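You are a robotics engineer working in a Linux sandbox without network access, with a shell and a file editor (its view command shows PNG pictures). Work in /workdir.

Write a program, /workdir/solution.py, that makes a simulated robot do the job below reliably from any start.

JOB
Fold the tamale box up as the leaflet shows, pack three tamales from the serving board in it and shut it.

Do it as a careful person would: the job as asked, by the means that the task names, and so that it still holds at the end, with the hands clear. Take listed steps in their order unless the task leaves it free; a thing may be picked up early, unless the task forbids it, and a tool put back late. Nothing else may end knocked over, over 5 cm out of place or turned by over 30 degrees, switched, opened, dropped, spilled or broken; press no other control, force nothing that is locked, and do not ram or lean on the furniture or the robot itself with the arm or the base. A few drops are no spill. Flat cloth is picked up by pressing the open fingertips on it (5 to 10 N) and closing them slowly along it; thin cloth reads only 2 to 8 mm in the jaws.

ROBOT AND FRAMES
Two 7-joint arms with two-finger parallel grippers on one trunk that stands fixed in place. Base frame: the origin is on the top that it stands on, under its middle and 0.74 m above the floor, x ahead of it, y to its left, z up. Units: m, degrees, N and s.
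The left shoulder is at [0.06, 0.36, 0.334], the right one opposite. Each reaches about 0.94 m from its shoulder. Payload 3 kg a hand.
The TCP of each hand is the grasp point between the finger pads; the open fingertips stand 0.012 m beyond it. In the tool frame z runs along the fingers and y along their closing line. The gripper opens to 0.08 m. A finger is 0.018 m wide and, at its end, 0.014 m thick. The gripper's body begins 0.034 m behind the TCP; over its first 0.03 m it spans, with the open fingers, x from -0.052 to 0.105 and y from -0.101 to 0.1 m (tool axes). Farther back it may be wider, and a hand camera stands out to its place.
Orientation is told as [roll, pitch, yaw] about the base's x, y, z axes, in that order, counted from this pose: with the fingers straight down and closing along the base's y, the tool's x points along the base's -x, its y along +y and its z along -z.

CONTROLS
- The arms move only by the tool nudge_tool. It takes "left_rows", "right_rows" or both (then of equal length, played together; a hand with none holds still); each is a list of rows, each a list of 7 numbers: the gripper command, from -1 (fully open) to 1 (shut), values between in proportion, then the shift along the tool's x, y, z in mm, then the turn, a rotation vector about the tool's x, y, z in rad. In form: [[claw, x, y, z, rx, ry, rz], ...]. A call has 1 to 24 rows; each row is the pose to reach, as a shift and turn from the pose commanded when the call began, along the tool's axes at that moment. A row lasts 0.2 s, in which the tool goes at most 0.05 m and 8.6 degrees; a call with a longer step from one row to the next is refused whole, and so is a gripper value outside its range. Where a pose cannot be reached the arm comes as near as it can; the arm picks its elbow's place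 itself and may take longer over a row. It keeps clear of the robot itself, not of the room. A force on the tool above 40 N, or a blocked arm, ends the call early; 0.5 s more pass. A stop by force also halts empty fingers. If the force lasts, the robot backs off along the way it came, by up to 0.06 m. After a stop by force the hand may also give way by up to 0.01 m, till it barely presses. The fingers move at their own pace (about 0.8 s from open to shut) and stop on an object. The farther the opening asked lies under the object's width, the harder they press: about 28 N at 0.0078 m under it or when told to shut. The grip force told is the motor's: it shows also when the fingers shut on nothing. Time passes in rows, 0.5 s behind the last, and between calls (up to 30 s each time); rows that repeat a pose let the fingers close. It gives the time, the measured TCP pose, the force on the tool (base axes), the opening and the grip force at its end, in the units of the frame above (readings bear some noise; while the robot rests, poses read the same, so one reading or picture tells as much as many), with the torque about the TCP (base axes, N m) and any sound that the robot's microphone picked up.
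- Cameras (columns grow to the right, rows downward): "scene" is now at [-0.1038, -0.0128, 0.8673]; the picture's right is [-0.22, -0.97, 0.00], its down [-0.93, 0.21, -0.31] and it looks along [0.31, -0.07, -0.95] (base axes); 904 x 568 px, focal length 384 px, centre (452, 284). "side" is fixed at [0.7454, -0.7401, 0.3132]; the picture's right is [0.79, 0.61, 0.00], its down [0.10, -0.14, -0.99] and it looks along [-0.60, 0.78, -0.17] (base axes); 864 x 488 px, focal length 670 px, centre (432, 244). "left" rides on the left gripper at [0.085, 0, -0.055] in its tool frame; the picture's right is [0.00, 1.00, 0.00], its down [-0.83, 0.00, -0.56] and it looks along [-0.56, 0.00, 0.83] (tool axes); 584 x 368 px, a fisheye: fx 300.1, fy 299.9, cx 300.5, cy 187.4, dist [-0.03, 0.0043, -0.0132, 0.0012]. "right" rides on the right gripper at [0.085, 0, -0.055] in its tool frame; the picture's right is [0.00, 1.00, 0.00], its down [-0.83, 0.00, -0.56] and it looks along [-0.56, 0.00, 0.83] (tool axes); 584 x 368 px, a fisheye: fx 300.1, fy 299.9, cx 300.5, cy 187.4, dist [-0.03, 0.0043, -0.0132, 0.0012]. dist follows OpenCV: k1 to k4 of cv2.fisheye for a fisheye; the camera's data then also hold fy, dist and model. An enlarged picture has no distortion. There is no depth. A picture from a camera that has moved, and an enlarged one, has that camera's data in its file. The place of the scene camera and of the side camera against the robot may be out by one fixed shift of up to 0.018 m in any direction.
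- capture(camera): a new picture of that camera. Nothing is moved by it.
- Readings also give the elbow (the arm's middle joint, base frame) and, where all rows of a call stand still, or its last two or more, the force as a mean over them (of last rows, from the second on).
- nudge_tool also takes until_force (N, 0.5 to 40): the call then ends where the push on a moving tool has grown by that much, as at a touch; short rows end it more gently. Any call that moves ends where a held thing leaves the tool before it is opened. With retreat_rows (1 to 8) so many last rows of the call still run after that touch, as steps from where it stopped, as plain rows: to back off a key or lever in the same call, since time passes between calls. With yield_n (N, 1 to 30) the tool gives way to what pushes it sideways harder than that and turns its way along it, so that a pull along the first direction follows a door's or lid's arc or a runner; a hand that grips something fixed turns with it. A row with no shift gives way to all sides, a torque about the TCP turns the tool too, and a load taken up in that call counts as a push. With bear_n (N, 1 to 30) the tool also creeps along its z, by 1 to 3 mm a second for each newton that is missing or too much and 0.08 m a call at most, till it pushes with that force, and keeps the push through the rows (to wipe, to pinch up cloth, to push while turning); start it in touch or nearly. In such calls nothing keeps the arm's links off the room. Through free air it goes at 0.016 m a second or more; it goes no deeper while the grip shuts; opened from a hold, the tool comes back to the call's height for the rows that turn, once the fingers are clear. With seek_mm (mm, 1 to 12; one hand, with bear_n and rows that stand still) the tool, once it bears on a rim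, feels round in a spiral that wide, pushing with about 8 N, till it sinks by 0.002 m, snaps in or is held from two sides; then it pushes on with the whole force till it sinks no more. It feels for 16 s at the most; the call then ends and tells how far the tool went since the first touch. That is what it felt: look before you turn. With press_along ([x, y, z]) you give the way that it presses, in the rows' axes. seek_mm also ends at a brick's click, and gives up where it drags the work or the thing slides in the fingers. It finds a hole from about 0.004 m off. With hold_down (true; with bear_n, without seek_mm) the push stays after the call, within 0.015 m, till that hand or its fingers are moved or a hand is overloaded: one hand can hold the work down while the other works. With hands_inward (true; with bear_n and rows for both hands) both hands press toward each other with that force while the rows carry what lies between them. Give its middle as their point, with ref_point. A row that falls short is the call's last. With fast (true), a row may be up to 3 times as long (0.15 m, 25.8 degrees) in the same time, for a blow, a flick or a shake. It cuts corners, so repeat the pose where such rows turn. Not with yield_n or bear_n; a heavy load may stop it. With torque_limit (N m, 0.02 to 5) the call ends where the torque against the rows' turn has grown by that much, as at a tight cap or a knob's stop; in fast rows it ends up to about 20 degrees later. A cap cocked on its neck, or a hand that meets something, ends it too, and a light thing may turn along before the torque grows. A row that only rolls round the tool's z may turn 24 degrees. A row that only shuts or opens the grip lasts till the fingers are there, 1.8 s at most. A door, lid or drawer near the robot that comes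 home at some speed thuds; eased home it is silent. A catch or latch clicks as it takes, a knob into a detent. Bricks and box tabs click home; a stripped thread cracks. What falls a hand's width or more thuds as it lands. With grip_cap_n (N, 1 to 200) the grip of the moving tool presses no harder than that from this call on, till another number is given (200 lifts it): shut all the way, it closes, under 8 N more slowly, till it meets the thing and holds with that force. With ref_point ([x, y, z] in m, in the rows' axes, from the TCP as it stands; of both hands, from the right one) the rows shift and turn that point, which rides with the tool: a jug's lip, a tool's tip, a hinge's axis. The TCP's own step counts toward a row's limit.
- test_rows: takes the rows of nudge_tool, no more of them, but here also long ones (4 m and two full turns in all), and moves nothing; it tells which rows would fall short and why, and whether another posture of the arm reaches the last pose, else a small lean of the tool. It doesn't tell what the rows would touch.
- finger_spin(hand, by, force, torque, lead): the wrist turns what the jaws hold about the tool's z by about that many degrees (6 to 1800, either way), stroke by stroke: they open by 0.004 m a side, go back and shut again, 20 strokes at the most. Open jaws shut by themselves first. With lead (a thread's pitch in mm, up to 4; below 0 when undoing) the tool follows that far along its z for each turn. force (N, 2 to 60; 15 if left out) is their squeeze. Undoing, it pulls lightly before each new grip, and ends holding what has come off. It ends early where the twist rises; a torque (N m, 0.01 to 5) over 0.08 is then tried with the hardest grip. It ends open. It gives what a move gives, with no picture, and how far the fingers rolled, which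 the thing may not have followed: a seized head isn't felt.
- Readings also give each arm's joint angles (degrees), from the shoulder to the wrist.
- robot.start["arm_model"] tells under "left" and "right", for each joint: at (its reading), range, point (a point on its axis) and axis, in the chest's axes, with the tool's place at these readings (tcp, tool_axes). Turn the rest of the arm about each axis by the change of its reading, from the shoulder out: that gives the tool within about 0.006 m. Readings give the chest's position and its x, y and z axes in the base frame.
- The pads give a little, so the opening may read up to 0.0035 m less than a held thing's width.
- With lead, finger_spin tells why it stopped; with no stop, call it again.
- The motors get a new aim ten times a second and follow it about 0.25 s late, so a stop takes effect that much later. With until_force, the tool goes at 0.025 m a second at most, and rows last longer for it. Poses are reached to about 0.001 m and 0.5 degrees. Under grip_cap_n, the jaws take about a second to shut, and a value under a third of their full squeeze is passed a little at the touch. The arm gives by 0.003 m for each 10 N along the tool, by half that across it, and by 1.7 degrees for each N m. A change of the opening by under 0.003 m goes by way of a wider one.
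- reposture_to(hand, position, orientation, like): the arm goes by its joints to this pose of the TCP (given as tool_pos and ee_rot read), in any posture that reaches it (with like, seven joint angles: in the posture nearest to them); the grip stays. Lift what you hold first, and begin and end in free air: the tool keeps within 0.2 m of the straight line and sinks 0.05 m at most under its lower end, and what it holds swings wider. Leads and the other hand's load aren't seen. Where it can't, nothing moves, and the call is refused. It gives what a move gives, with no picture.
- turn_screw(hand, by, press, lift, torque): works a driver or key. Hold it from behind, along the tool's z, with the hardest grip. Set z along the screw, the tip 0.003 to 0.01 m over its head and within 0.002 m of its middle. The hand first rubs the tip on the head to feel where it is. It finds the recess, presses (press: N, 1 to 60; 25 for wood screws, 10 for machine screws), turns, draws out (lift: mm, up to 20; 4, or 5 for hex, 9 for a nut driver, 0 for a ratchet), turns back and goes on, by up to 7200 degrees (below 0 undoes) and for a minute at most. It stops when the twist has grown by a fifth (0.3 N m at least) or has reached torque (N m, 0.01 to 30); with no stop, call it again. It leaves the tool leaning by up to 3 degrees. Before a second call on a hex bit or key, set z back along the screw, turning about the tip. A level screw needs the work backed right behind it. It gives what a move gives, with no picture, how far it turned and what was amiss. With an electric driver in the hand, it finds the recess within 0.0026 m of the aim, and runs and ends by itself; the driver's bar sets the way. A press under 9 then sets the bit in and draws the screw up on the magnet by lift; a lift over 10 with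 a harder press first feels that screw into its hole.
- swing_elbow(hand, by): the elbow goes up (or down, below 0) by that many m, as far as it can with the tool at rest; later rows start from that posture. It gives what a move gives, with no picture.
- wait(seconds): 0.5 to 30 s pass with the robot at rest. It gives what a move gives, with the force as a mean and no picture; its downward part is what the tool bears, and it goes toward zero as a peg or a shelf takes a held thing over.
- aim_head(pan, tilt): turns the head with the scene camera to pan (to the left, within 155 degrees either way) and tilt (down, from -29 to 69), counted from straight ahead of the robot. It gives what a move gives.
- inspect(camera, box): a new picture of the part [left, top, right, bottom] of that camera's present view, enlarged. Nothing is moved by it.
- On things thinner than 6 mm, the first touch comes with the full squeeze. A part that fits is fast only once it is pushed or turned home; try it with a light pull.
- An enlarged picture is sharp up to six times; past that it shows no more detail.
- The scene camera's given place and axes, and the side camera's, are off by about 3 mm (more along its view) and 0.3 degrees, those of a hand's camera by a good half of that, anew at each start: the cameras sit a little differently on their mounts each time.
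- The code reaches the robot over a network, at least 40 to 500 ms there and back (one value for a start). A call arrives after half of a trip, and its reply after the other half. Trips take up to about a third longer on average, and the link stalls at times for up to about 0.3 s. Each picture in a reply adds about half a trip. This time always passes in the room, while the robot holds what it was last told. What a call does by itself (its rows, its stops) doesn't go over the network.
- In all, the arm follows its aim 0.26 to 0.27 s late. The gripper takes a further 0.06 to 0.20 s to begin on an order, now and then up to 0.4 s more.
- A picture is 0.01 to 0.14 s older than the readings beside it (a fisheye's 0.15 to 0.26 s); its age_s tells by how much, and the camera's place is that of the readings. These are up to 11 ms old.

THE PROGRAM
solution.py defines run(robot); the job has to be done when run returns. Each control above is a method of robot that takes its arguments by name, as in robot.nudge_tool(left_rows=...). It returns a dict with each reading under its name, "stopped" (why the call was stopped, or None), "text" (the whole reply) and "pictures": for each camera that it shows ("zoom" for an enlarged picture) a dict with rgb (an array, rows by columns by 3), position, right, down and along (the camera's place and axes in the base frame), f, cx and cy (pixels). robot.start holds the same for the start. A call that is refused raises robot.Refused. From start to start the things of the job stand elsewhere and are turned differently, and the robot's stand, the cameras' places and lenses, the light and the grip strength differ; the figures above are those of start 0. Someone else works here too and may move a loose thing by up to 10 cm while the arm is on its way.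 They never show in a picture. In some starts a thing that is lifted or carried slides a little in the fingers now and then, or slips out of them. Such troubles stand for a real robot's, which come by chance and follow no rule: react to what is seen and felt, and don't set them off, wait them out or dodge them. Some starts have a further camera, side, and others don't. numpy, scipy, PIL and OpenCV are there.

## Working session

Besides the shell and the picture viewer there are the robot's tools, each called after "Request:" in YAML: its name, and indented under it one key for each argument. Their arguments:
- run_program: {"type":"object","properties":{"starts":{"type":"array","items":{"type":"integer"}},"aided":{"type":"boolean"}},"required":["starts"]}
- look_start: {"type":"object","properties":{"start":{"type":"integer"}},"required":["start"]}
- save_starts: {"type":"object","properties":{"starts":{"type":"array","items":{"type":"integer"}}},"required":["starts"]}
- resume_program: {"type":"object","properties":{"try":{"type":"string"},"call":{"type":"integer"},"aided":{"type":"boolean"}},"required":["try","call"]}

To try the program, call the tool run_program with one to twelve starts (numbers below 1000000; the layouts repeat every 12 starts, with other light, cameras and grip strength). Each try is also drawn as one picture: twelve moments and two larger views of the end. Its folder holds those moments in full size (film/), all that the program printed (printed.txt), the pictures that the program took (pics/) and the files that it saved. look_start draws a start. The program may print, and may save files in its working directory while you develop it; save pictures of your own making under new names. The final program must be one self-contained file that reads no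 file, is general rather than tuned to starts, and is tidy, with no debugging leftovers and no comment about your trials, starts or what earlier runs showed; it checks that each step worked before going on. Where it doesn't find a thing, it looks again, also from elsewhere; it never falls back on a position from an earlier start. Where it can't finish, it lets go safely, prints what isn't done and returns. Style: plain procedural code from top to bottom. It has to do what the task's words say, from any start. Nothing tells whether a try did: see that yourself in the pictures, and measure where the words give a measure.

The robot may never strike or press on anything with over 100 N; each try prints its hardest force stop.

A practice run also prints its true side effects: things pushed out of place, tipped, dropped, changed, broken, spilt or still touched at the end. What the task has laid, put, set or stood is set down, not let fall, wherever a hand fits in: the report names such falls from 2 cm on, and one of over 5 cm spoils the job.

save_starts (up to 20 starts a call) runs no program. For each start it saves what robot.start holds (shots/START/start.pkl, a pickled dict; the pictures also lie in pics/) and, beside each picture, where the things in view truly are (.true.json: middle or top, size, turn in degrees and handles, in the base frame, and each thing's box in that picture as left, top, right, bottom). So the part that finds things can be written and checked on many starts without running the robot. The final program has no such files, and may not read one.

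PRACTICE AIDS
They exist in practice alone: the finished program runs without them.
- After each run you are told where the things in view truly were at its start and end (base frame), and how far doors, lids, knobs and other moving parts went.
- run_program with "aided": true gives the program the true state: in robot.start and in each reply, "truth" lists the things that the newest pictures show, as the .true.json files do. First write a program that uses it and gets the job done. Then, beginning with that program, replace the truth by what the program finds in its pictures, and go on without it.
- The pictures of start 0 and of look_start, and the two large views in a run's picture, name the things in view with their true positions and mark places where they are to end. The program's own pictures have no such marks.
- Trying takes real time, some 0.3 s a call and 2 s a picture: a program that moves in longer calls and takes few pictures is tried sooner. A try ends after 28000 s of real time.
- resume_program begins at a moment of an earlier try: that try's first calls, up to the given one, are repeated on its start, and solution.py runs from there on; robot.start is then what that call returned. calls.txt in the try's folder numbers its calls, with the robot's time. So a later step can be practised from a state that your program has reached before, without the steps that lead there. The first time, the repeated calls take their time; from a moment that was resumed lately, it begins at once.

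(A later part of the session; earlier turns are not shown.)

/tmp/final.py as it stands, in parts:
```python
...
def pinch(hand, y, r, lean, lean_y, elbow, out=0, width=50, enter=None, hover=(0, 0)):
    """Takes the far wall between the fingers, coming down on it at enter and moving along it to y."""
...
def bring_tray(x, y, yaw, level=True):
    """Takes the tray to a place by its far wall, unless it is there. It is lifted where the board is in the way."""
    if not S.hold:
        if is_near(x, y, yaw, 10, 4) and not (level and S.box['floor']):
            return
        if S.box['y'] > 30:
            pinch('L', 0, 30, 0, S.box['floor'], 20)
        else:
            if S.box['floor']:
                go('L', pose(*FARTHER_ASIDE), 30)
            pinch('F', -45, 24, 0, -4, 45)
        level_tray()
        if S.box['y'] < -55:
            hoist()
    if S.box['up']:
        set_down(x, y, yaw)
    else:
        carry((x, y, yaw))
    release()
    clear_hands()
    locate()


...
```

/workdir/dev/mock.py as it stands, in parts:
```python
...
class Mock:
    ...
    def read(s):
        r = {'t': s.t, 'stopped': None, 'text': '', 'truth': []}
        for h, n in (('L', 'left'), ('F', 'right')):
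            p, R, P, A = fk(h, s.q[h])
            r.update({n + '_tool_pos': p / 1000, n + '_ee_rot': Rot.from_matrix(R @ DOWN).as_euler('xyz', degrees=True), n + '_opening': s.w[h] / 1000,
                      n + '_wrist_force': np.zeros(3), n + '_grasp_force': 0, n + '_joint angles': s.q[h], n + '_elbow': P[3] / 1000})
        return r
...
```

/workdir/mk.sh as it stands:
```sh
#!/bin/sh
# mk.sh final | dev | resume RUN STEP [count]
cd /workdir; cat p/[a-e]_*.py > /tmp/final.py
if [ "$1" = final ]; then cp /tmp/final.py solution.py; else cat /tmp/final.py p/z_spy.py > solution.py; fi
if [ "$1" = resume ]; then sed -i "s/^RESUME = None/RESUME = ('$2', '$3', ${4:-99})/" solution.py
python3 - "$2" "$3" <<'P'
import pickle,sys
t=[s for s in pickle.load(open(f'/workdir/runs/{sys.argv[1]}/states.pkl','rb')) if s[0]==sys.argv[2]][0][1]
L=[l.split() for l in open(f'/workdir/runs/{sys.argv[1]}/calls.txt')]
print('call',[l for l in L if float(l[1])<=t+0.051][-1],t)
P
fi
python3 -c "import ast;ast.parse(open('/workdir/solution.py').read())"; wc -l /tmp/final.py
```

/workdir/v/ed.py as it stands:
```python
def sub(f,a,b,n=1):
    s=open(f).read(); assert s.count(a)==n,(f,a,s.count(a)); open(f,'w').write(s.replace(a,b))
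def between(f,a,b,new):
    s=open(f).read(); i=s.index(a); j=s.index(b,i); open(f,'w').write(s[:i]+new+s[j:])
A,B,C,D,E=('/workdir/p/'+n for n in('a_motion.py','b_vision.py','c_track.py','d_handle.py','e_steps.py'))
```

```bash
cd /workdir; export OMP_NUM_THREADS=1; cat > /tmp/e.py <<'P'
exec(open('v/ed.py').read())
sub(D,"pinch('F', -45, 24, 0, -4, 45)","pinch('F', -45, 24, 0, -4, 45, hover=(15, 15))")
P
python3 /tmp/e.py; ./mk.sh dev;  python3 v/mock2.py 2>&1 | sed -n '/== pack/,/shut/p' | cut -c1-200 | head -5
```

```text
1642 /tmp/final.py
== pack three tamales 808
   wander [ 42. -11.  -3.]
lay_tamale:1126 Lcard=1(move7)
lay_tamale:1130 Lcard=1(move7)
   wander [ -5. -14. -38.]
```

Request:
run_program:
  starts: [106,131,137,134]
  aided: true

```text
start 106: the program ran to its end; ended at 1131 s after 540 calls; force stops 1, the hardest at 42 N; side effects: none; picture: runs/100_start106/film.png
truly, at the start (base frame, m): tamale box middle [0.199, 0.117, 0.002], turned 9.0 degrees; tamale middle [0.072, -0.195, 0.022], turned 5.0 degrees; tamale box inside top [0.198, 0.118, 0.003], turned 9.0 degrees; tamale middle [0.154, -0.195, 0.022], turned 0.0 degrees; tamale middle [0.236, -0.195, 0.022], turned -5.0 degrees; tamale box right front ear middle [0.326, 0.035, 0.002], turned to -0.0 degrees (shut 90.0, open 0.0); tamale box right side middle [0.311, 0.134, 0.002], turned to -0.0 degrees (shut 90.0, open 0.0); tamale box right back ear middle [0.295, 0.233, 0.002], turned to 0.0 degrees (shut 90.0, open 0.0)
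truly, at the end (base frame, m): tamale box middle [0.246, -0.051, 0.002], turned -2.0 degrees; tamale middle [0.305, -0.049, 0.013], turned 0.0 degrees; tamale box inside top [0.246, -0.049, 0.003], turned -2.0 degrees; tamale middle [0.192, -0.05, 0.013], turned 0.0 degrees; tamale middle [0.248, -0.047, 0.013], turned 1.0 degrees; tamale box wall top middle [0.244, -0.122, 0.055], turned to 81.4 degrees (shut 90.0, open 0.0); tamale box right front ear middle [0.301, -0.124, 0.028], turned to 89.6 degrees (shut 90.0, open 0.0); tamale box front wall middle [0.243, -0.125, 0.028], turned to 89.5 degrees (shut 90.0, open 0.0); tamale box inner wall middle [0.244, -0.118, 0.029], turned to 97.7 degrees (shut 90.0, open 0.0); tamale box lid flap middle [0.244, -0.114, 0.03], turned to 86.7 degrees (shut 90.0, open 0.0); tamale box right lid wing middle [0.327, -0.05, 0.033], turned to 93.2 degrees (shut 90.0, open 0.0); tamale box right side middle [0.333, -0.054, 0.028], turned to 89.4 degrees (shut 90.0, open 0.0); tamale box lid middle [0.246, -0.044, 0.053], turned to 93.1 degrees (shut 90.0, open 0.0); tamale box left front ear middle [0.186, -0.12, 0.028], turned to 89.6 degrees (shut 90.0, open 0.0); serving board middle [0.154, -0.195, 0.006], turned 90.0 degrees; tamale box right back ear middle [0.306, 0.018, 0.028], turned to 90.0 degrees (shut 90.0, open 0.0)
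truly, parts that move: tamale box right front ear turns from 90 (shut) to 0 (open) degrees: -0 at the start, -0 to 128.3 on the way, 89.6 at the end; tamale box right side turns from 90 (shut) to 0 (open) degrees: -0 at the start, -0 to 114.8 on the way, 89.4 at the end; tamale box right back ear turns from 90 (shut) to 0 (open) degrees: 0 at the start, 0 to 172 on the way, 90 at the end; tamale box right lid wing turns from 90 (shut) to 0 (open) degrees: 0 at the start, 0 to 172 on the way, 93.2 at the end; tamale box inner wall turns from 90 (shut) to 0 (open) degrees: -0 at the start, -6.9 to 108.6 on the way, 97.7 at the end; tamale box wall top turns from 90 (shut) to 0 (open) degrees: -0 at the start, -0 to 97.9 on the way, 81.4 at the end; tamale box front wall turns from 90 (shut) to 0 (open) degrees: -0 at the start, -0.1 to 90.6 on the way, 89.5 at the end; tamale box left front ear turns from 90 (shut) to 0 (open) degrees: -0 at the start, -33.5 to 124 on the way, 89.6 at the end
[365] Trying to crease the front: the card is not bent far enough.
[447] Trying to raise the front: the card is not bent far enough.
[873] Trying to fold the far wing: the card is not bent far enough.
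[1102] (moved) shut the box
[1131] The box is folded, packed with three tamales and shut.

start 131: the program ran to its end; ended at 1142 s after 479 calls; force stops 1, the hardest at 44 N; side effects: none; picture: runs/100_start131/film.png
truly, at the start (base frame, m): tamale box middle [0.165, 0.16, 0.002], turned 21.0 degrees; tamale middle [0.154, -0.195, 0.022], turned 0.0 degrees; tamale box inside top [0.164, 0.161, 0.003], turned 21.0 degrees; tamale middle [0.236, -0.195, 0.022], turned -5.0 degrees; tamale middle [0.072, -0.195, 0.022], turned 5.0 degrees; tamale box right front ear middle [0.306, 0.105, 0.002], turned to -0.0 degrees (shut 90.0, open 0.0); serving board middle [0.154, -0.195, 0.006], turned 90.0 degrees; tamale box right side middle [0.271, 0.199, 0.002], turned to -0.0 degrees (shut 90.0, open 0.0); tamale box inner wall middle [0.221, 0.01, 0.002], turned to -0.0 degrees (shut 90.0, open 0.0)
truly, at the end (base frame, m): tamale box middle [0.246, -0.047, 0.002], turned 2.0 degrees; tamale middle [0.304, -0.045, 0.013], turned 2.0 degrees; tamale box inside top [0.246, -0.045, 0.003], turned 2.0 degrees; tamale middle [0.19, -0.048, 0.013], turned 3.0 degrees; tamale middle [0.247, -0.046, 0.013], turned 3.0 degrees; tamale box wall top middle [0.248, -0.118, 0.055], turned to 87.5 degrees (shut 90.0, open 0.0); tamale box right front ear middle [0.306, -0.116, 0.028], turned to 89.6 degrees (shut 90.0, open 0.0); tamale box front wall middle [0.249, -0.121, 0.028], turned to 89.5 degrees (shut 90.0, open 0.0); tamale box inner wall middle [0.248, -0.114, 0.029], turned to 91.7 degrees (shut 90.0, open 0.0); tamale box lid flap middle [0.248, -0.109, 0.03], turned to 86.7 degrees (shut 90.0, open 0.0); tamale box left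 front ear middle [0.191, -0.119, 0.028], turned to 89.6 degrees (shut 90.0, open 0.0); tamale box right lid wing middle [0.326, -0.04, 0.033], turned to 95.5 degrees (shut 90.0, open 0.0); tamale box right side middle [0.333, -0.044, 0.028], turned to 89.4 degrees (shut 90.0, open 0.0); tamale box lid middle [0.246, -0.04, 0.053], turned to 93.2 degrees (shut 90.0, open 0.0); serving board middle [0.154, -0.195, 0.006], turned 90.0 degrees; tamale box left lid wing middle [0.166, -0.045, 0.033], turned to 94.7 degrees (shut 90.0, open 0.0)
truly, parts that move: tamale box right front ear turns from 90 (shut) to 0 (open) degrees: -0 at the start, -0 to 129 on the way, 89.6 at the end; tamale box right side turns from 90 (shut) to 0 (open) degrees: -0 at the start, -0 to 115.1 on the way, 89.4 at the end; tamale box inner wall turns from 90 (shut) to 0 (open) degrees: -0 at the start, -7.1 to 108.8 on the way, 91.7 at the end; tamale box right back ear turns from 90 (shut) to 0 (open) degrees: 0 at the start, 0 to 171.4 on the way, 89.9 at the end; tamale box right lid wing turns from 90 (shut) to 0 (open) degrees: 0 at the start, 0 to 172 on the way, 95.5 at the end; tamale box wall top turns from 90 (shut) to 0 (open) degrees: -0 at the start, -0 to 97.6 on the way, 87.5 at the end; tamale box front wall turns from 90 (shut) to 0 (open) degrees: -0 at the start, -0.2 to 91.1 on the way, 89.5 at the end; tamale box left front ear turns from 90 (shut) to 0 (open) degrees: -0 at the start, -36.1 to 123 on the way, 89.6 at the end
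[1141] The box is folded, packed with three tamales and shut.

start 137: the program ran to its end; ended at 1093 s after 521 calls; force stops 2, the hardest at 40 N; side effects: none; picture: runs/100_start137/film.png
truly, at the start (base frame, m): tamale box middle [0.189, -0.141, 0.002], turned -176.0 degrees; tamale middle [0.146, 0.195, 0.022], turned -180.0 degrees; tamale box inside top [0.189, -0.143, 0.003], turned -176.0 degrees; tamale middle [0.064, 0.195, 0.022], turned 175.0 degrees; tamale middle [0.228, 0.195, 0.022], turned -175.0 degrees; box leaflet middle [0.451, -0.234, 0.133], turned -87.0 degrees; tamale box left side middle [0.302, -0.133, 0.002], turned to -0.0 degrees (shut 90.0, open 0.0); tamale box left front ear middle [0.294, -0.033, 0.002], turned to -0.0 degrees (shut 90.0, open 0.0); tamale box left back ear middle [0.309, -0.233, 0.002], turned to 0.0 degrees (shut 90.0, open 0.0); door lever middle [0.772, 0.612, 0.281], turned to -0.0 degrees (shut 0.0, open 40.0); tamale box left lid wing middle [0.305, -0.333, 0.002], turned to 0.0 degrees (shut 90.0, open 0.0)
truly, at the end (base frame, m): tamale box middle [0.244, 0.045, 0.002], turned -179.0 degrees; tamale middle [0.302, 0.046, 0.013], turned -179.0 degrees; tamale box inside top [0.244, 0.043, 0.003], turned -179.0 degrees; tamale middle [0.189, 0.042, 0.013], turned 180.0 degrees; tamale middle [0.246, 0.043, 0.013], turned -179.0 degrees; tamale box wall top middle [0.243, 0.116, 0.055], turned to 84.2 degrees (shut 90.0, open 0.0); tamale box left front ear middle [0.3, 0.116, 0.028], turned to 89.6 degrees (shut 90.0, open 0.0); tamale box front wall middle [0.243, 0.119, 0.028], turned to 89.5 degrees (shut 90.0, open 0.0); tamale box inner wall middle [0.243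, 0.112, 0.029], turned to 95.0 degrees (shut 90.0, open 0.0); tamale box lid flap middle [0.243, 0.107, 0.032], turned to 87.3 degrees (shut 90.0, open 0.0); box leaflet middle [0.476, -0.232, 0.133], turned -86.0 degrees; tamale box left lid wing middle [0.325, 0.042, 0.034], turned to 94.4 degrees (shut 90.0, open 0.0); tamale box left side middle [0.331, 0.046, 0.028], turned to 89.3 degrees (shut 90.0, open 0.0); tamale box right front ear middle [0.185, 0.115, 0.028], turned to 89.6 degrees (shut 90.0, open 0.0); tamale box lid middle [0.244, 0.038, 0.054], turned to 92.5 degrees (shut 90.0, open 0.0); serving board middle [0.146, 0.195, 0.006], turned -90.0 degrees
truly, parts that move: tamale box left side turns from 90 (shut) to 0 (open) degrees: -0 at the start, -0 to 115.2 on the way, 89.3 at the end; tamale box left front ear turns from 90 (shut) to 0 (open) degrees: -0 at the start, -0 to 128 on the way, 89.6 at the end; tamale box left back ear turns from 90 (shut) to 0 (open) degrees: 0 at the start, 0 to 171.8 on the way, 89.7 at the end; door lever turns from 0 (shut) to 40 (open) degrees: -0 at the start, -0 to -0 on the way, -0 at the end; tamale box left lid wing turns from 90 (shut) to 0 (open) degrees: 0 at the start, 0 to 172 on the way, 94.4 at the end; tamale box lid flap turns from 90 (shut) to 0 (open) degrees: 0 at the start, -1.3 to 118.7 on the way, 87.3 at the end; tamale box lid turns from 90 (shut) to 0 (open) degrees: 0 at the start, -2 to 92.5 on the way, 92.5 at the end; tamale box inner wall turns from 90 (shut) to 0 (open) degrees: -0 at the start, -7 to 107.9 on the way, 95 at the end
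[524] Trying to raise the back wall: the box has slid to the tips of the fingers.
[972] Trying to pack three tamales: a finger met something beside the tamale.
[1093] The box is folded, packed with three tamales and shut.

start 134: the program ran to its end; ended at 1202 s after 501 calls; force stops 2, the hardest at 46 N; side effects: none; picture: runs/100_start134/film.png
truly, at the start (base frame, m): tamale box middle [0.138, -0.144, 0.002], turned 171.0 degrees; tamale middle [0.178, 0.195, 0.022], turned -175.0 degrees; tamale box inside top [0.137, -0.145, 0.003], turned 171.0 degrees; tamale middle [0.014, 0.195, 0.022], turned 175.0 degrees; tamale middle [0.096, 0.195, 0.022], turned -180.0 degrees; door lever middle [0.722, 0.612, 0.281], turned to -0.0 degrees (shut 0.0, open 40.0); box leaflet middle [0.411, -0.19, 0.133], turned -90.0 degrees; tamale box left front ear middle [0.265, -0.063, 0.002], turned to -0.0 degrees (shut 90.0, open 0.0); tamale box left side middle [0.249, -0.161, 0.002], turned to -0.0 degrees (shut 90.0, open 0.0); tamale box inner wall middle [0.163, 0.014, 0.002], turned to -0.0 degrees (shut 90.0, open 0.0); tamale box wall top middle [0.158, -0.015, 0.002], turned to -0.0 degrees (shut 90.0, open 0.0); tamale box front wall middle [0.153, -0.044, 0.002], turned to -0.0 degrees (shut 90.0, open 0.0)
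truly, at the end (base frame, m): tamale box middle [0.246, 0.046, 0.002], turned -179.0 degrees; tamale middle [0.299, 0.044, 0.013], turned -179.0 degrees; tamale box inside top [0.246, 0.045, 0.003], turned -179.0 degrees; tamale middle [0.191, 0.042, 0.013], turned 180.0 degrees; tamale middle [0.247, 0.045, 0.013], turned -179.0 degrees; tamale box wall top middle [0.244, 0.117, 0.055], turned to 87.7 degrees (shut 90.0, open 0.0); tamale box left front ear middle [0.302, 0.119, 0.028], turned to 89.6 degrees (shut 90.0, open 0.0); tamale box front wall middle [0.244, 0.121, 0.028], turned to 89.5 degrees (shut 90.0, open 0.0); tamale box inner wall middle [0.244, 0.114, 0.029], turned to 91.5 degrees (shut 90.0, open 0.0); tamale box lid flap middle [0.244, 0.109, 0.031], turned to 87.0 degrees (shut 90.0, open 0.0); box leaflet middle [0.46, -0.19, 0.133], turned -90.0 degrees; tamale box left lid wing middle [0.326, 0.044, 0.034], turned to 94.6 degrees (shut 90.0, open 0.0); tamale box left side middle [0.333, 0.048, 0.028], turned to 89.4 degrees (shut 90.0, open 0.0); tamale box right front ear middle [0.187, 0.116, 0.028], turned to 89.6 degrees (shut 90.0, open 0.0); tamale box lid middle [0.246, 0.039, 0.054], turned to 92.7 degrees (shut 90.0, open 0.0); tamale box left back ear middle [0.305, -0.023, 0.028], turned to 89.6 degrees (shut 90.0, open 0.0)
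truly, parts that move: door lever turns from 0 (shut) to 40 (open) degrees: -0 at the start, -0 to -0 on the way, -0 at the end; tamale box left front ear turns from 90 (shut) to 0 (open) degrees: -0 at the start, -0 to 126.5 on the way, 89.6 at the end; tamale box left side turns from 90 (shut) to 0 (open) degrees: -0 at the start, -0 to 115.1 on the way, 89.4 at the end; tamale box inner wall turns from 90 (shut) to 0 (open) degrees: -0 at the start, -6.9 to 105.4 on the way, 91.5 at the end; tamale box wall top turns from 90 (shut) to 0 (open) degrees: -0 at the start, -0 to 97.9 on the way, 87.7 at the end; tamale box front wall turns from 90 (shut) to 0 (open) degrees: -0 at the start, -0.1 to 91.3 on the way, 89.5 at the end; tamale box left lid wing turns from 90 (shut) to 0 (open) degrees: 0 at the start, 0 to 172 on the way, 94.6 at the end; tamale box left back ear turns from 90 (shut) to 0 (open) degrees: 0 at the start, 0 to 171.6 on the way, 89.6 at the end
[885] Trying to fold the far wing: the card is not bent far enough.
[997] Trying to pack three tamales: a finger met something beside the tamale.
[1202] The box is folded, packed with three tamales and shut.
```

```bash
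cd /workdir; cat dg.sh; ./dg.sh 100 2>&1 | cut -c1-210 | head -90
```

```text
#!/bin/bash
# digest of anomalies: dg.sh 085
for d in runs/$1_*; do echo "## $d"; grep -E "^==|PRINT|STOP|SHORT|REFUSED|POSTURE|MOVED|HEARD t|Traceback" $d/log.txt | grep -v "held thing" | sed -E 's/; the commanded.*//; s/reposture_to //; s/\| .*(MOVED [a-z ]*\[[^]]*\]).*/\1/; s/ +/ /g; s/^ SHORT (.....) row [0-9]+ \(row [0-9]+:/SHORT \1/' | awk '/^==/{s=$0;next}{if(s){print s;s=""};print "  " substr($0,1,120)}' | uniq | head -${2:-22}; done
## runs/100_start106
== crease the front t=343.7
  PRINT Trying to crease the front: the card is not bent far enough.
== raise the front t=429.7
  PRINT Trying to raise the front: the card is not bent far enough.
== fold the far wing t=787.6
   STOP in row 15 (left hand): the force on the tool passed its limit at 42 N (the readings are from after the
  PRINT Trying to fold the far wing: the card is not bent far enough.
== shut the box t=1060.5
  PRINT (moved) shut the box
  PRINT The box is folded, packed with three tamales and shut.
## runs/100_start131
== roll the front over t=453.8
   STOP in row 5 (right hand): the force on the tool passed its limit at 44 N (the readings are from after the
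== shut the box t=1064.1
  PRINT The box is folded, packed with three tamales and shut.
## runs/100_start134
  push_leaflet:798 t=42 F=219,14,20 f=-2,0,3 w=79.9 MOVED box leaflet [36.0 -1.0 0.0]
== raise the far wall t=86.1
   STOP in row 5 (left hand): the force on the tool passed its limit at 40 N (the readings are from after the 
== fold the far back ear in t=267.5
  fold_back_ear:1075 t=312 go L MOVED box leaflet [2.0 0.0 0.0]
  fold_back_ear:1076 t=313 L=117,111,13 f=-0,-0,1 w=0.0 MOVED box leaflet [8.0 0.0 0.0]
== fold the far wing t=815.4
  PRINT Trying to fold the far wing: the card is not bent far enough.
   STOP in row 16 (right hand): the force on the tool passed its limit at 46 N (the readings are from after th
== pack three tamales t=957.4
  PRINT Trying to pack three tamales: a finger met something beside the tamale.
== shut the box t=1124.2
  shut:1559 t=1146 L=39,259,60 f=-1,1,0 w=0.1 MOVED box leaflet [3.0 1.0 0.0]
  PRINT The box is folded, packed with three tamales and shut.
## runs/100_start137
  push_leaflet:798 t=36 F=185,110,18 f=-1,-0,3 w=80.0 MOVED box leaflet [25.0 2.0 0.0]
== raise the far wall t=77.9
   STOP in row 3 (left hand): the force on the tool passed its limit at 40 N (the readings are from after the 
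== raise the near wall t=184.2
   STOP in row 6 (left hand): the force on the tool passed its limit at 40 N (the readings are from after the 
== raise the back wall t=503.8
  PRINT Trying to raise the back wall: the box has slid to the tips of the fingers.
   SHORT left row 4 (row 4: the arm would meet the robot's body; short by 0.005 m and 0.0 degrees)
== fold the near wing t=705.8
   REFUSED it found no way there; nothing moved
== pack three tamales t=860.8
  PRINT Trying to pack three tamales: a finger met something beside the tamale.
== shut the box t=1024.3
  PRINT The box is folded, packed with three tamales and shut.
```

```bash
cd /workdir && ./dg.sh 100 | head -80; wc -l p/*.py; ls
```

```text
## runs/100_start106
== crease the front t=343.7
  PRINT Trying to crease the front: the card is not bent far enough.
== raise the front t=429.7
  PRINT Trying to raise the front: the card is not bent far enough.
== fold the far wing t=787.6
   STOP in row 15 (left hand): the force on the tool passed its limit at 42 N (the readings are from after the
  PRINT Trying to fold the far wing: the card is not bent far enough.
== shut the box t=1060.5
  PRINT (moved) shut the box
  PRINT The box is folded, packed with three tamales and shut.
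## runs/100_start131
== roll the front over t=453.8
   STOP in row 5 (right hand): the force on the tool passed its limit at 44 N (the readings are from after the
== shut the box t=1064.1
  PRINT The box is folded, packed with three tamales and shut.
## runs/100_start134
  push_leaflet:798 t=42 F=219,14,20 f=-2,0,3 w=79.9 MOVED box leaflet [36.0 -1.0 0.0]
== raise the far wall t=86.1
   STOP in row 5 (left hand): the force on the tool passed its limit at 40 N (the readings are from after the 
== fold the far back ear in t=267.5
  fold_back_ear:1075 t=312 go L MOVED box leaflet [2.0 0.0 0.0]
  fold_back_ear:1076 t=313 L=117,111,13 f=-0,-0,1 w=0.0 MOVED box leaflet [8.0 0.0 0.0]
== fold the far wing t=815.4
  PRINT Trying to fold the far wing: the card is not bent far enough.
   STOP in row 16 (right hand): the force on the tool passed its limit at 46 N (the readings are from after th
== pack three tamales t=957.4
  PRINT Trying to pack three tamales: a finger met something beside the tamale.
== shut the box t=1124.2
  shut:1559 t=1146 L=39,259,60 f=-1,1,0 w=0.1 MOVED box leaflet [3.0 1.0 0.0]
  PRINT The box is folded, packed with three tamales and shut.
## runs/100_start137
  push_leaflet:798 t=36 F=185,110,18 f=-1,-0,3 w=80.0 MOVED box leaflet [25.0 2.0 0.0]
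== raise the far wall t=77.9
   STOP in row 3 (left hand): the force on the tool passed its limit at 40 N (the readings are from after the 
== raise the near wall t=184.2
   STOP in row 6 (left hand): the force on the tool passed its limit at 40 N (the readings are from after the 
== raise the back wall t=503.8
  PRINT Trying to raise the back wall: the box has slid to the tips of the fingers.
   SHORT left row 4 (row 4: the arm would meet the robot's body; short by 0.005 m and 0.0 degrees)
== fold the near wing t=705.8
   REFUSED it found no way there; nothing moved
== pack three tamales t=860.8
  PRINT Trying to pack three tamales: a finger met something beside the tamale.
== shut the box t=1024.3
  PRINT The box is folded, packed with three tamales and shut.
  283 p/a_motion.py
  368 p/b_vision.py
  181 p/c_track.py
  322 p/d_handle.py
  488 p/e_steps.py
  104 p/z_spy.py
 1746 total
dev
dg.sh
final_084.py
lg.sh
mk.sh
p
p_a
pics
runs
shots
sol_final_a.py
solution.py
start0
v
```

```bash
cd /workdir && cat p/a_motion.py
```

```text
"""Folds the mailer box, packs three tamales in it and shuts it.

Lengths are in mm, angles in degrees. The work frame is the base frame, mirrored if need be so that the
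blank's lid points to +y. Hand 'L' is the one on the lid's side, hand 'F' the one on the front wall's side.
The box frame has its origin under the middle of the box's floor, y toward the lid and x toward the far wall.
With the back wall raised the box can also rest on its lid: the floor is then tipped up out of that frame.
A pose is a pair (place of the TCP, tool axes); in a path it may have a gripper command as a third item.
"""
import itertools
import re
from contextlib import suppress
from types import SimpleNamespace

import cv2
import numpy as np
from scipy.optimize import least_squares
from scipy.spatial.transform import Rotation

X, Y, Z = np.eye(3)
DOWN = np.diag([-1.0, 1.0, -1.0])
OPEN, SHUT = -1.0, 1.0
POSE = ('x', 'y', 'yaw', 'up', 'pitch')
ASIDE = {'L': (335, 190, 270, -20, 15), 'F': (335, -230, 190, 30, 12)}
FARTHER_ASIDE = 420, 290, 330, -40, 10

# poses of the box at which both arms can reach the work
EARS_PLACE = 185, 77, 0
FRONT_PLACE = 227, 132, 16
LIFTING_PLACE = 190, -20, 2
LID_PLACE = 350, -285, 20, 80
WINGS_PLACE = 176, -30, -3
PACKING_PLACE = 245, -42, -2
OVER_BOARD = 80

# angles of the back wall and the lid at which the two can come to rest
LID_STATES = (30, 0), (35, 40), (35, 80), (87, 48), (88, 92)

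S = SimpleNamespace()


class Trouble(Exception):
    """A step went wrong and may be tried again."""


class Unfinished(Exception):
    """The job cannot go on."""


# ---------------------------------------------------------------- geometry

def rot(axis, degrees):
    return Rotation.from_rotvec(np.asarray(axis, float) * np.radians(degrees)).as_matrix()


def cs(degrees):
    return np.cos(np.radians(degrees)), np.sin(np.radians(degrees))


def unit(v):
    return v / np.maximum(np.linalg.norm(v, axis=-1, keepdims=True), 1e-9)


def dot(a, b):
    return np.sum(a * b, axis=-1)


def shares(count):
    return np.arange(1, count + 1) / count


def claw(width):
    return float(np.clip(1 - width / 40, -1, 1))


def box_frame(box):
    return rot(Z, box['yaw']) @ rot(X, box['pitch']), np.array([box['x'], box['y'], box['up']])


def box_pose():
    return np.array([S.box[key] for key in POSE])


def place(values):
    """Notes the box's pose; height and pitch are zero unless given."""
    S.box.update(zip(POSE, (*values, 0, 0)))


def pose(x, y, z, yaw=0, lean_x=0, lean_y=0):
    """The pose with the fingertips at a point and the wrist leaning toward +x and +y."""
    R = rot(Y, lean_x) @ rot(X, -lean_y) @ rot(Z, yaw) @ DOWN
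    return np.array([x, y, z]) - 12 * R[:, 2], R


def at(*args):
    """As pose, in the box frame."""
    p, R = pose(*args)
    B, origin = box_frame(S.box)
    return B @ p + origin, B @ R


def against(point, normals, *hand):
    """The pose whose shut, rounded fingertips touch the planes through a point of the box frame."""
    R = pose(0, 0, 0, *hand)[1]
    point = np.array(point, float)
    for normal in normals:
        v = -R.T @ normal
        point = point + normal * (5.5 * abs(v[0]) + 14 * abs(v[1]) - 3.5 * v[2] + 3.5 * np.hypot(v[0], v[2]))
    return at(*point, *hand)


def shifted(p, x=0, y=0, z=0):
    return p[0] + rot(Z, S.box['yaw']) @ [x, y, z], p[1]


def tip(p):
    """Where the fingertips of a pose are in the box frame."""
    B, origin = box_frame(S.box)
    return B.T @ (p[0] + 12 * p[1][:, 2] - origin)


# ---------------------------------------------------------------- readings and moves

def set_mirror(sign):
    S.mirror = sign
    S.M = np.diag([1.0, sign, 1.0])
    S.arm = dict(zip('LF', ('left', 'right')[::sign]))
    S.aim = {hand: measured(hand) for hand in 'LF'}
    S.grip = {hand: claw(opening(hand)) for hand in 'LF'}


def reading(hand, name):
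    return S.last[f'{S.arm[hand]}_{name}']


def opening(hand):
    return 1000 * reading(hand, 'opening')


def measured(hand):
    R = Rotation.from_euler('xyz', reading(hand, 'ee_rot'), degrees=True).as_matrix()
    return 1000 * S.M @ reading(hand, 'tool_pos'), S.M @ R @ DOWN @ S.M


def force(hand):
    """The force on a tool, along the box's axes."""
    value = S.last.get(f'{S.arm[hand]}_mean force', reading(hand, 'wrist_force'))
    return rot(Z, -S.box['yaw']) @ S.M @ value


def turn_between(a, b):
    return Rotation.from_matrix(a[1].T @ b[1]).as_rotvec()


def cut_rows(paths, step, turn):
    """Paths of equal length cut into rows, each {hand: (place, axes, gripper command)}."""
    rows = []
    now = {hand: (*S.aim[hand], S.grip[hand]) for hand in paths}
    for goals in zip(*paths.values()):
        goals = {hand: (*goal, now[hand][2])[:3] for hand, goal in zip(paths, goals)}
        ways = {hand: (goals[hand][0] - now[hand][0], turn_between(now[hand], goals[hand])) for hand in paths}
        count = max(max(np.linalg.norm(d) / step, np.degrees(np.linalg.norm(w)) / turn) for d, w in ways.values())
        for t in shares(max(1, int(np.ceil(count - 1e-6)))):
            rows.append({hand: (now[hand][0] + t * d, now[hand][1] @ Rotation.from_rotvec(t * w).as_matrix(),
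                                goals[hand][2]) for hand, (d, w) in ways.items()})
        now = goals
    return rows


def tool_row(base, goal):
    shift = S.M @ base[1].T @ (goal[0] - base[0])
    return [float(v) for v in (goal[2], *shift, *(S.mirror * S.M @ turn_between(base, goal)))]


def play(rows, **options):
    """Plays rows. After a stop it returns those that are left."""
    for part in np.array_split(np.arange(len(rows)), -(-len(rows) // 24)):
        tables = {f'{S.arm[hand]}_rows': [tool_row(S.aim[hand], rows[i][hand]) for i in part] for hand in rows[0]}
        S.last = S.robot.nudge_tool(**tables, **options)
        S.clicks += S.last.get('heard', '').count('click')
        if S.last['stopped']:
            where = re.search(r'row (\d+)', S.last['stopped'])
            done = min(int(where.group(1)), len(part)) if where else len(part)
            left = rows[part[0] + max(0, done - (1 if 'held thing' in S.last['stopped'] else 3)):]
            S.aim = {hand: measured(hand) for hand in 'LF'}
            S.grip.update({hand: goal[2] for hand, goal in left[0].items()})
            return left
        for hand, (p, R, grip) in rows[part[-1]].items():
            short = any('out of reach' in key and key.startswith(S.arm[hand]) for key in S.last)
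            S.aim[hand] = measured(hand) if short else (p, R)
            S.grip[hand] = grip
            if np.linalg.norm(S.aim[hand][0] - p) > 15:
                raise Trouble('a pose is out of reach')
    return []


def move(step=40, turn=8, settle=0, may_stop=False, L=None, F=None, **options):
    """Moves one hand or both along paths, by at most step and turn a row. After a stop it goes on slowly."""
    paths = {hand: path for hand, path in (('L', L), ('F', F)) if path}
    before = {hand: (*S.aim[hand], S.grip[hand]) for hand in 'LF'}
    rows = cut_rows(paths, step, turn)
    rows += rows[-1:] * settle
    patience = 12
    while True:
        rows = play(rows, **options)
        if S.hold and opening(S.hold['hand']) < (1 if S.hold['thing'] == 'box' else 28):
            thing, S.hold = S.hold['thing'], None
            raise Trouble(f'the {thing} slipped out of the fingers')
        if not rows or may_stop or 'until_force' in options:
            return
        harmless = 'held thing' in S.last['stopped']
        patience -= 1 if harmless else 3 if step <= 10 else 6
        if patience <= 0:
            raise Trouble('a hand is blocked')
        rows = [{**before, **row} for row in rows]
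        start = cut_rows({hand: [rows[0][hand]] for hand in 'LF'}, *((step, turn) if harmless else (2, 2)))
        rows = start + rows[1:] + rows[-1:]


def move_one(hand, path, **options):
    move(**{hand: path}, **options)


def grip(hand, command, settle=0, **options):
    move_one(hand, [(*S.aim[hand], command)], settle=settle, **options)


def chain(hand, angles):
    """Tool place, tool axes and a point on each joint's axis at these joint angles."""
    model = S.robot.start['arm_model']['left' if hand == 'L' else 'right']
    R, t, joints = np.eye(3), np.array([0, 0, 334.0]), []
    for point, axis, change in zip(1000 * np.array(model['point']), model['axis'], angles - np.array(model['at'])):
        joints.append(R @ point + t)
        R = R @ rot(unit(np.array(axis)), change)
        t = joints[-1] - R @ point
    return 1000 * R @ model['tcp'] + t, R @ np.array(model['tool_axes']).T, joints


def joints_for(hand, goal, elbow):
    """Joint angles for a pose, with the elbow swung away from the mast by the angle given."""
    side = 1 if hand == 'L' else -1
    p, R = goal[:2]

    def miss(angles):
        a, B, joints = chain(hand, angles)
        line, arm = unit(joints[5] - joints[1]), joints[3] - joints[1]
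        swing = np.degrees(np.arctan2(side * arm @ np.cross(Z, line), arm @ (Z - line * line[2])))
        return np.r_[a - p, 200 * Rotation.from_matrix(B @ R.T).as_rotvec(), swing - elbow]

    azimuth = np.degrees(np.arctan2(360 - side * p[1], p[0] - 60))
    yaw = (side * np.degrees(np.arctan2(-R[1, 0], -R[0, 0])) + 250) % 360 - 250
    guess = [azimuth - 2 * elbow, 15 + abs(elbow) / 2, 2 * elbow, 150, -elbow, 30, azimuth + yaw + elbow]
    q = least_squares(miss, guess, xtol=1e-5, max_nfev=60).x
    twin = np.r_[q[0] % 360 - 180, -q[1], q[2] % 360 - 180, q[3:]]
    return min(q, twin, key=lambda v: (np.abs(v[[0, 2]]).max() > 162, v[1] < 0))


def go(hand, goal, elbow):
    """Goes through free air to a pose in a chosen posture, by rows first where the joints' way is refused."""
    p, R = goal[:2]
    request = dict(hand=S.arm[hand], position=list(S.M @ p / 1000), like=list(joints_for(hand, goal, elbow)),
                   orientation=list(Rotation.from_matrix(S.M @ R @ S.M @ DOWN).as_euler('xyz', degrees=True)))
    for _ in range(2):
        try:
            S.last = S.robot.reposture_to(**request)
        except S.robot.Refused:
            move_one(hand, [(p, R)], step=25, turn=6, settle=1)
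            continue
        if S.last['stopped']:
            S.aim = {h: measured(h) for h in 'LF'}
            raise Trouble('an arm met something on its way')
        S.aim[hand] = p, R
        return


def aside(hand):
    go(hand, pose(*ASIDE[hand]), 30)


def lift(hand, height):
    """Lifts a hand, gently at first."""
    move_one(hand, [shifted(S.aim[hand], z=z) for z in (2.5, 5, 7.5, 10, 14, 20, height)], step=20)
```

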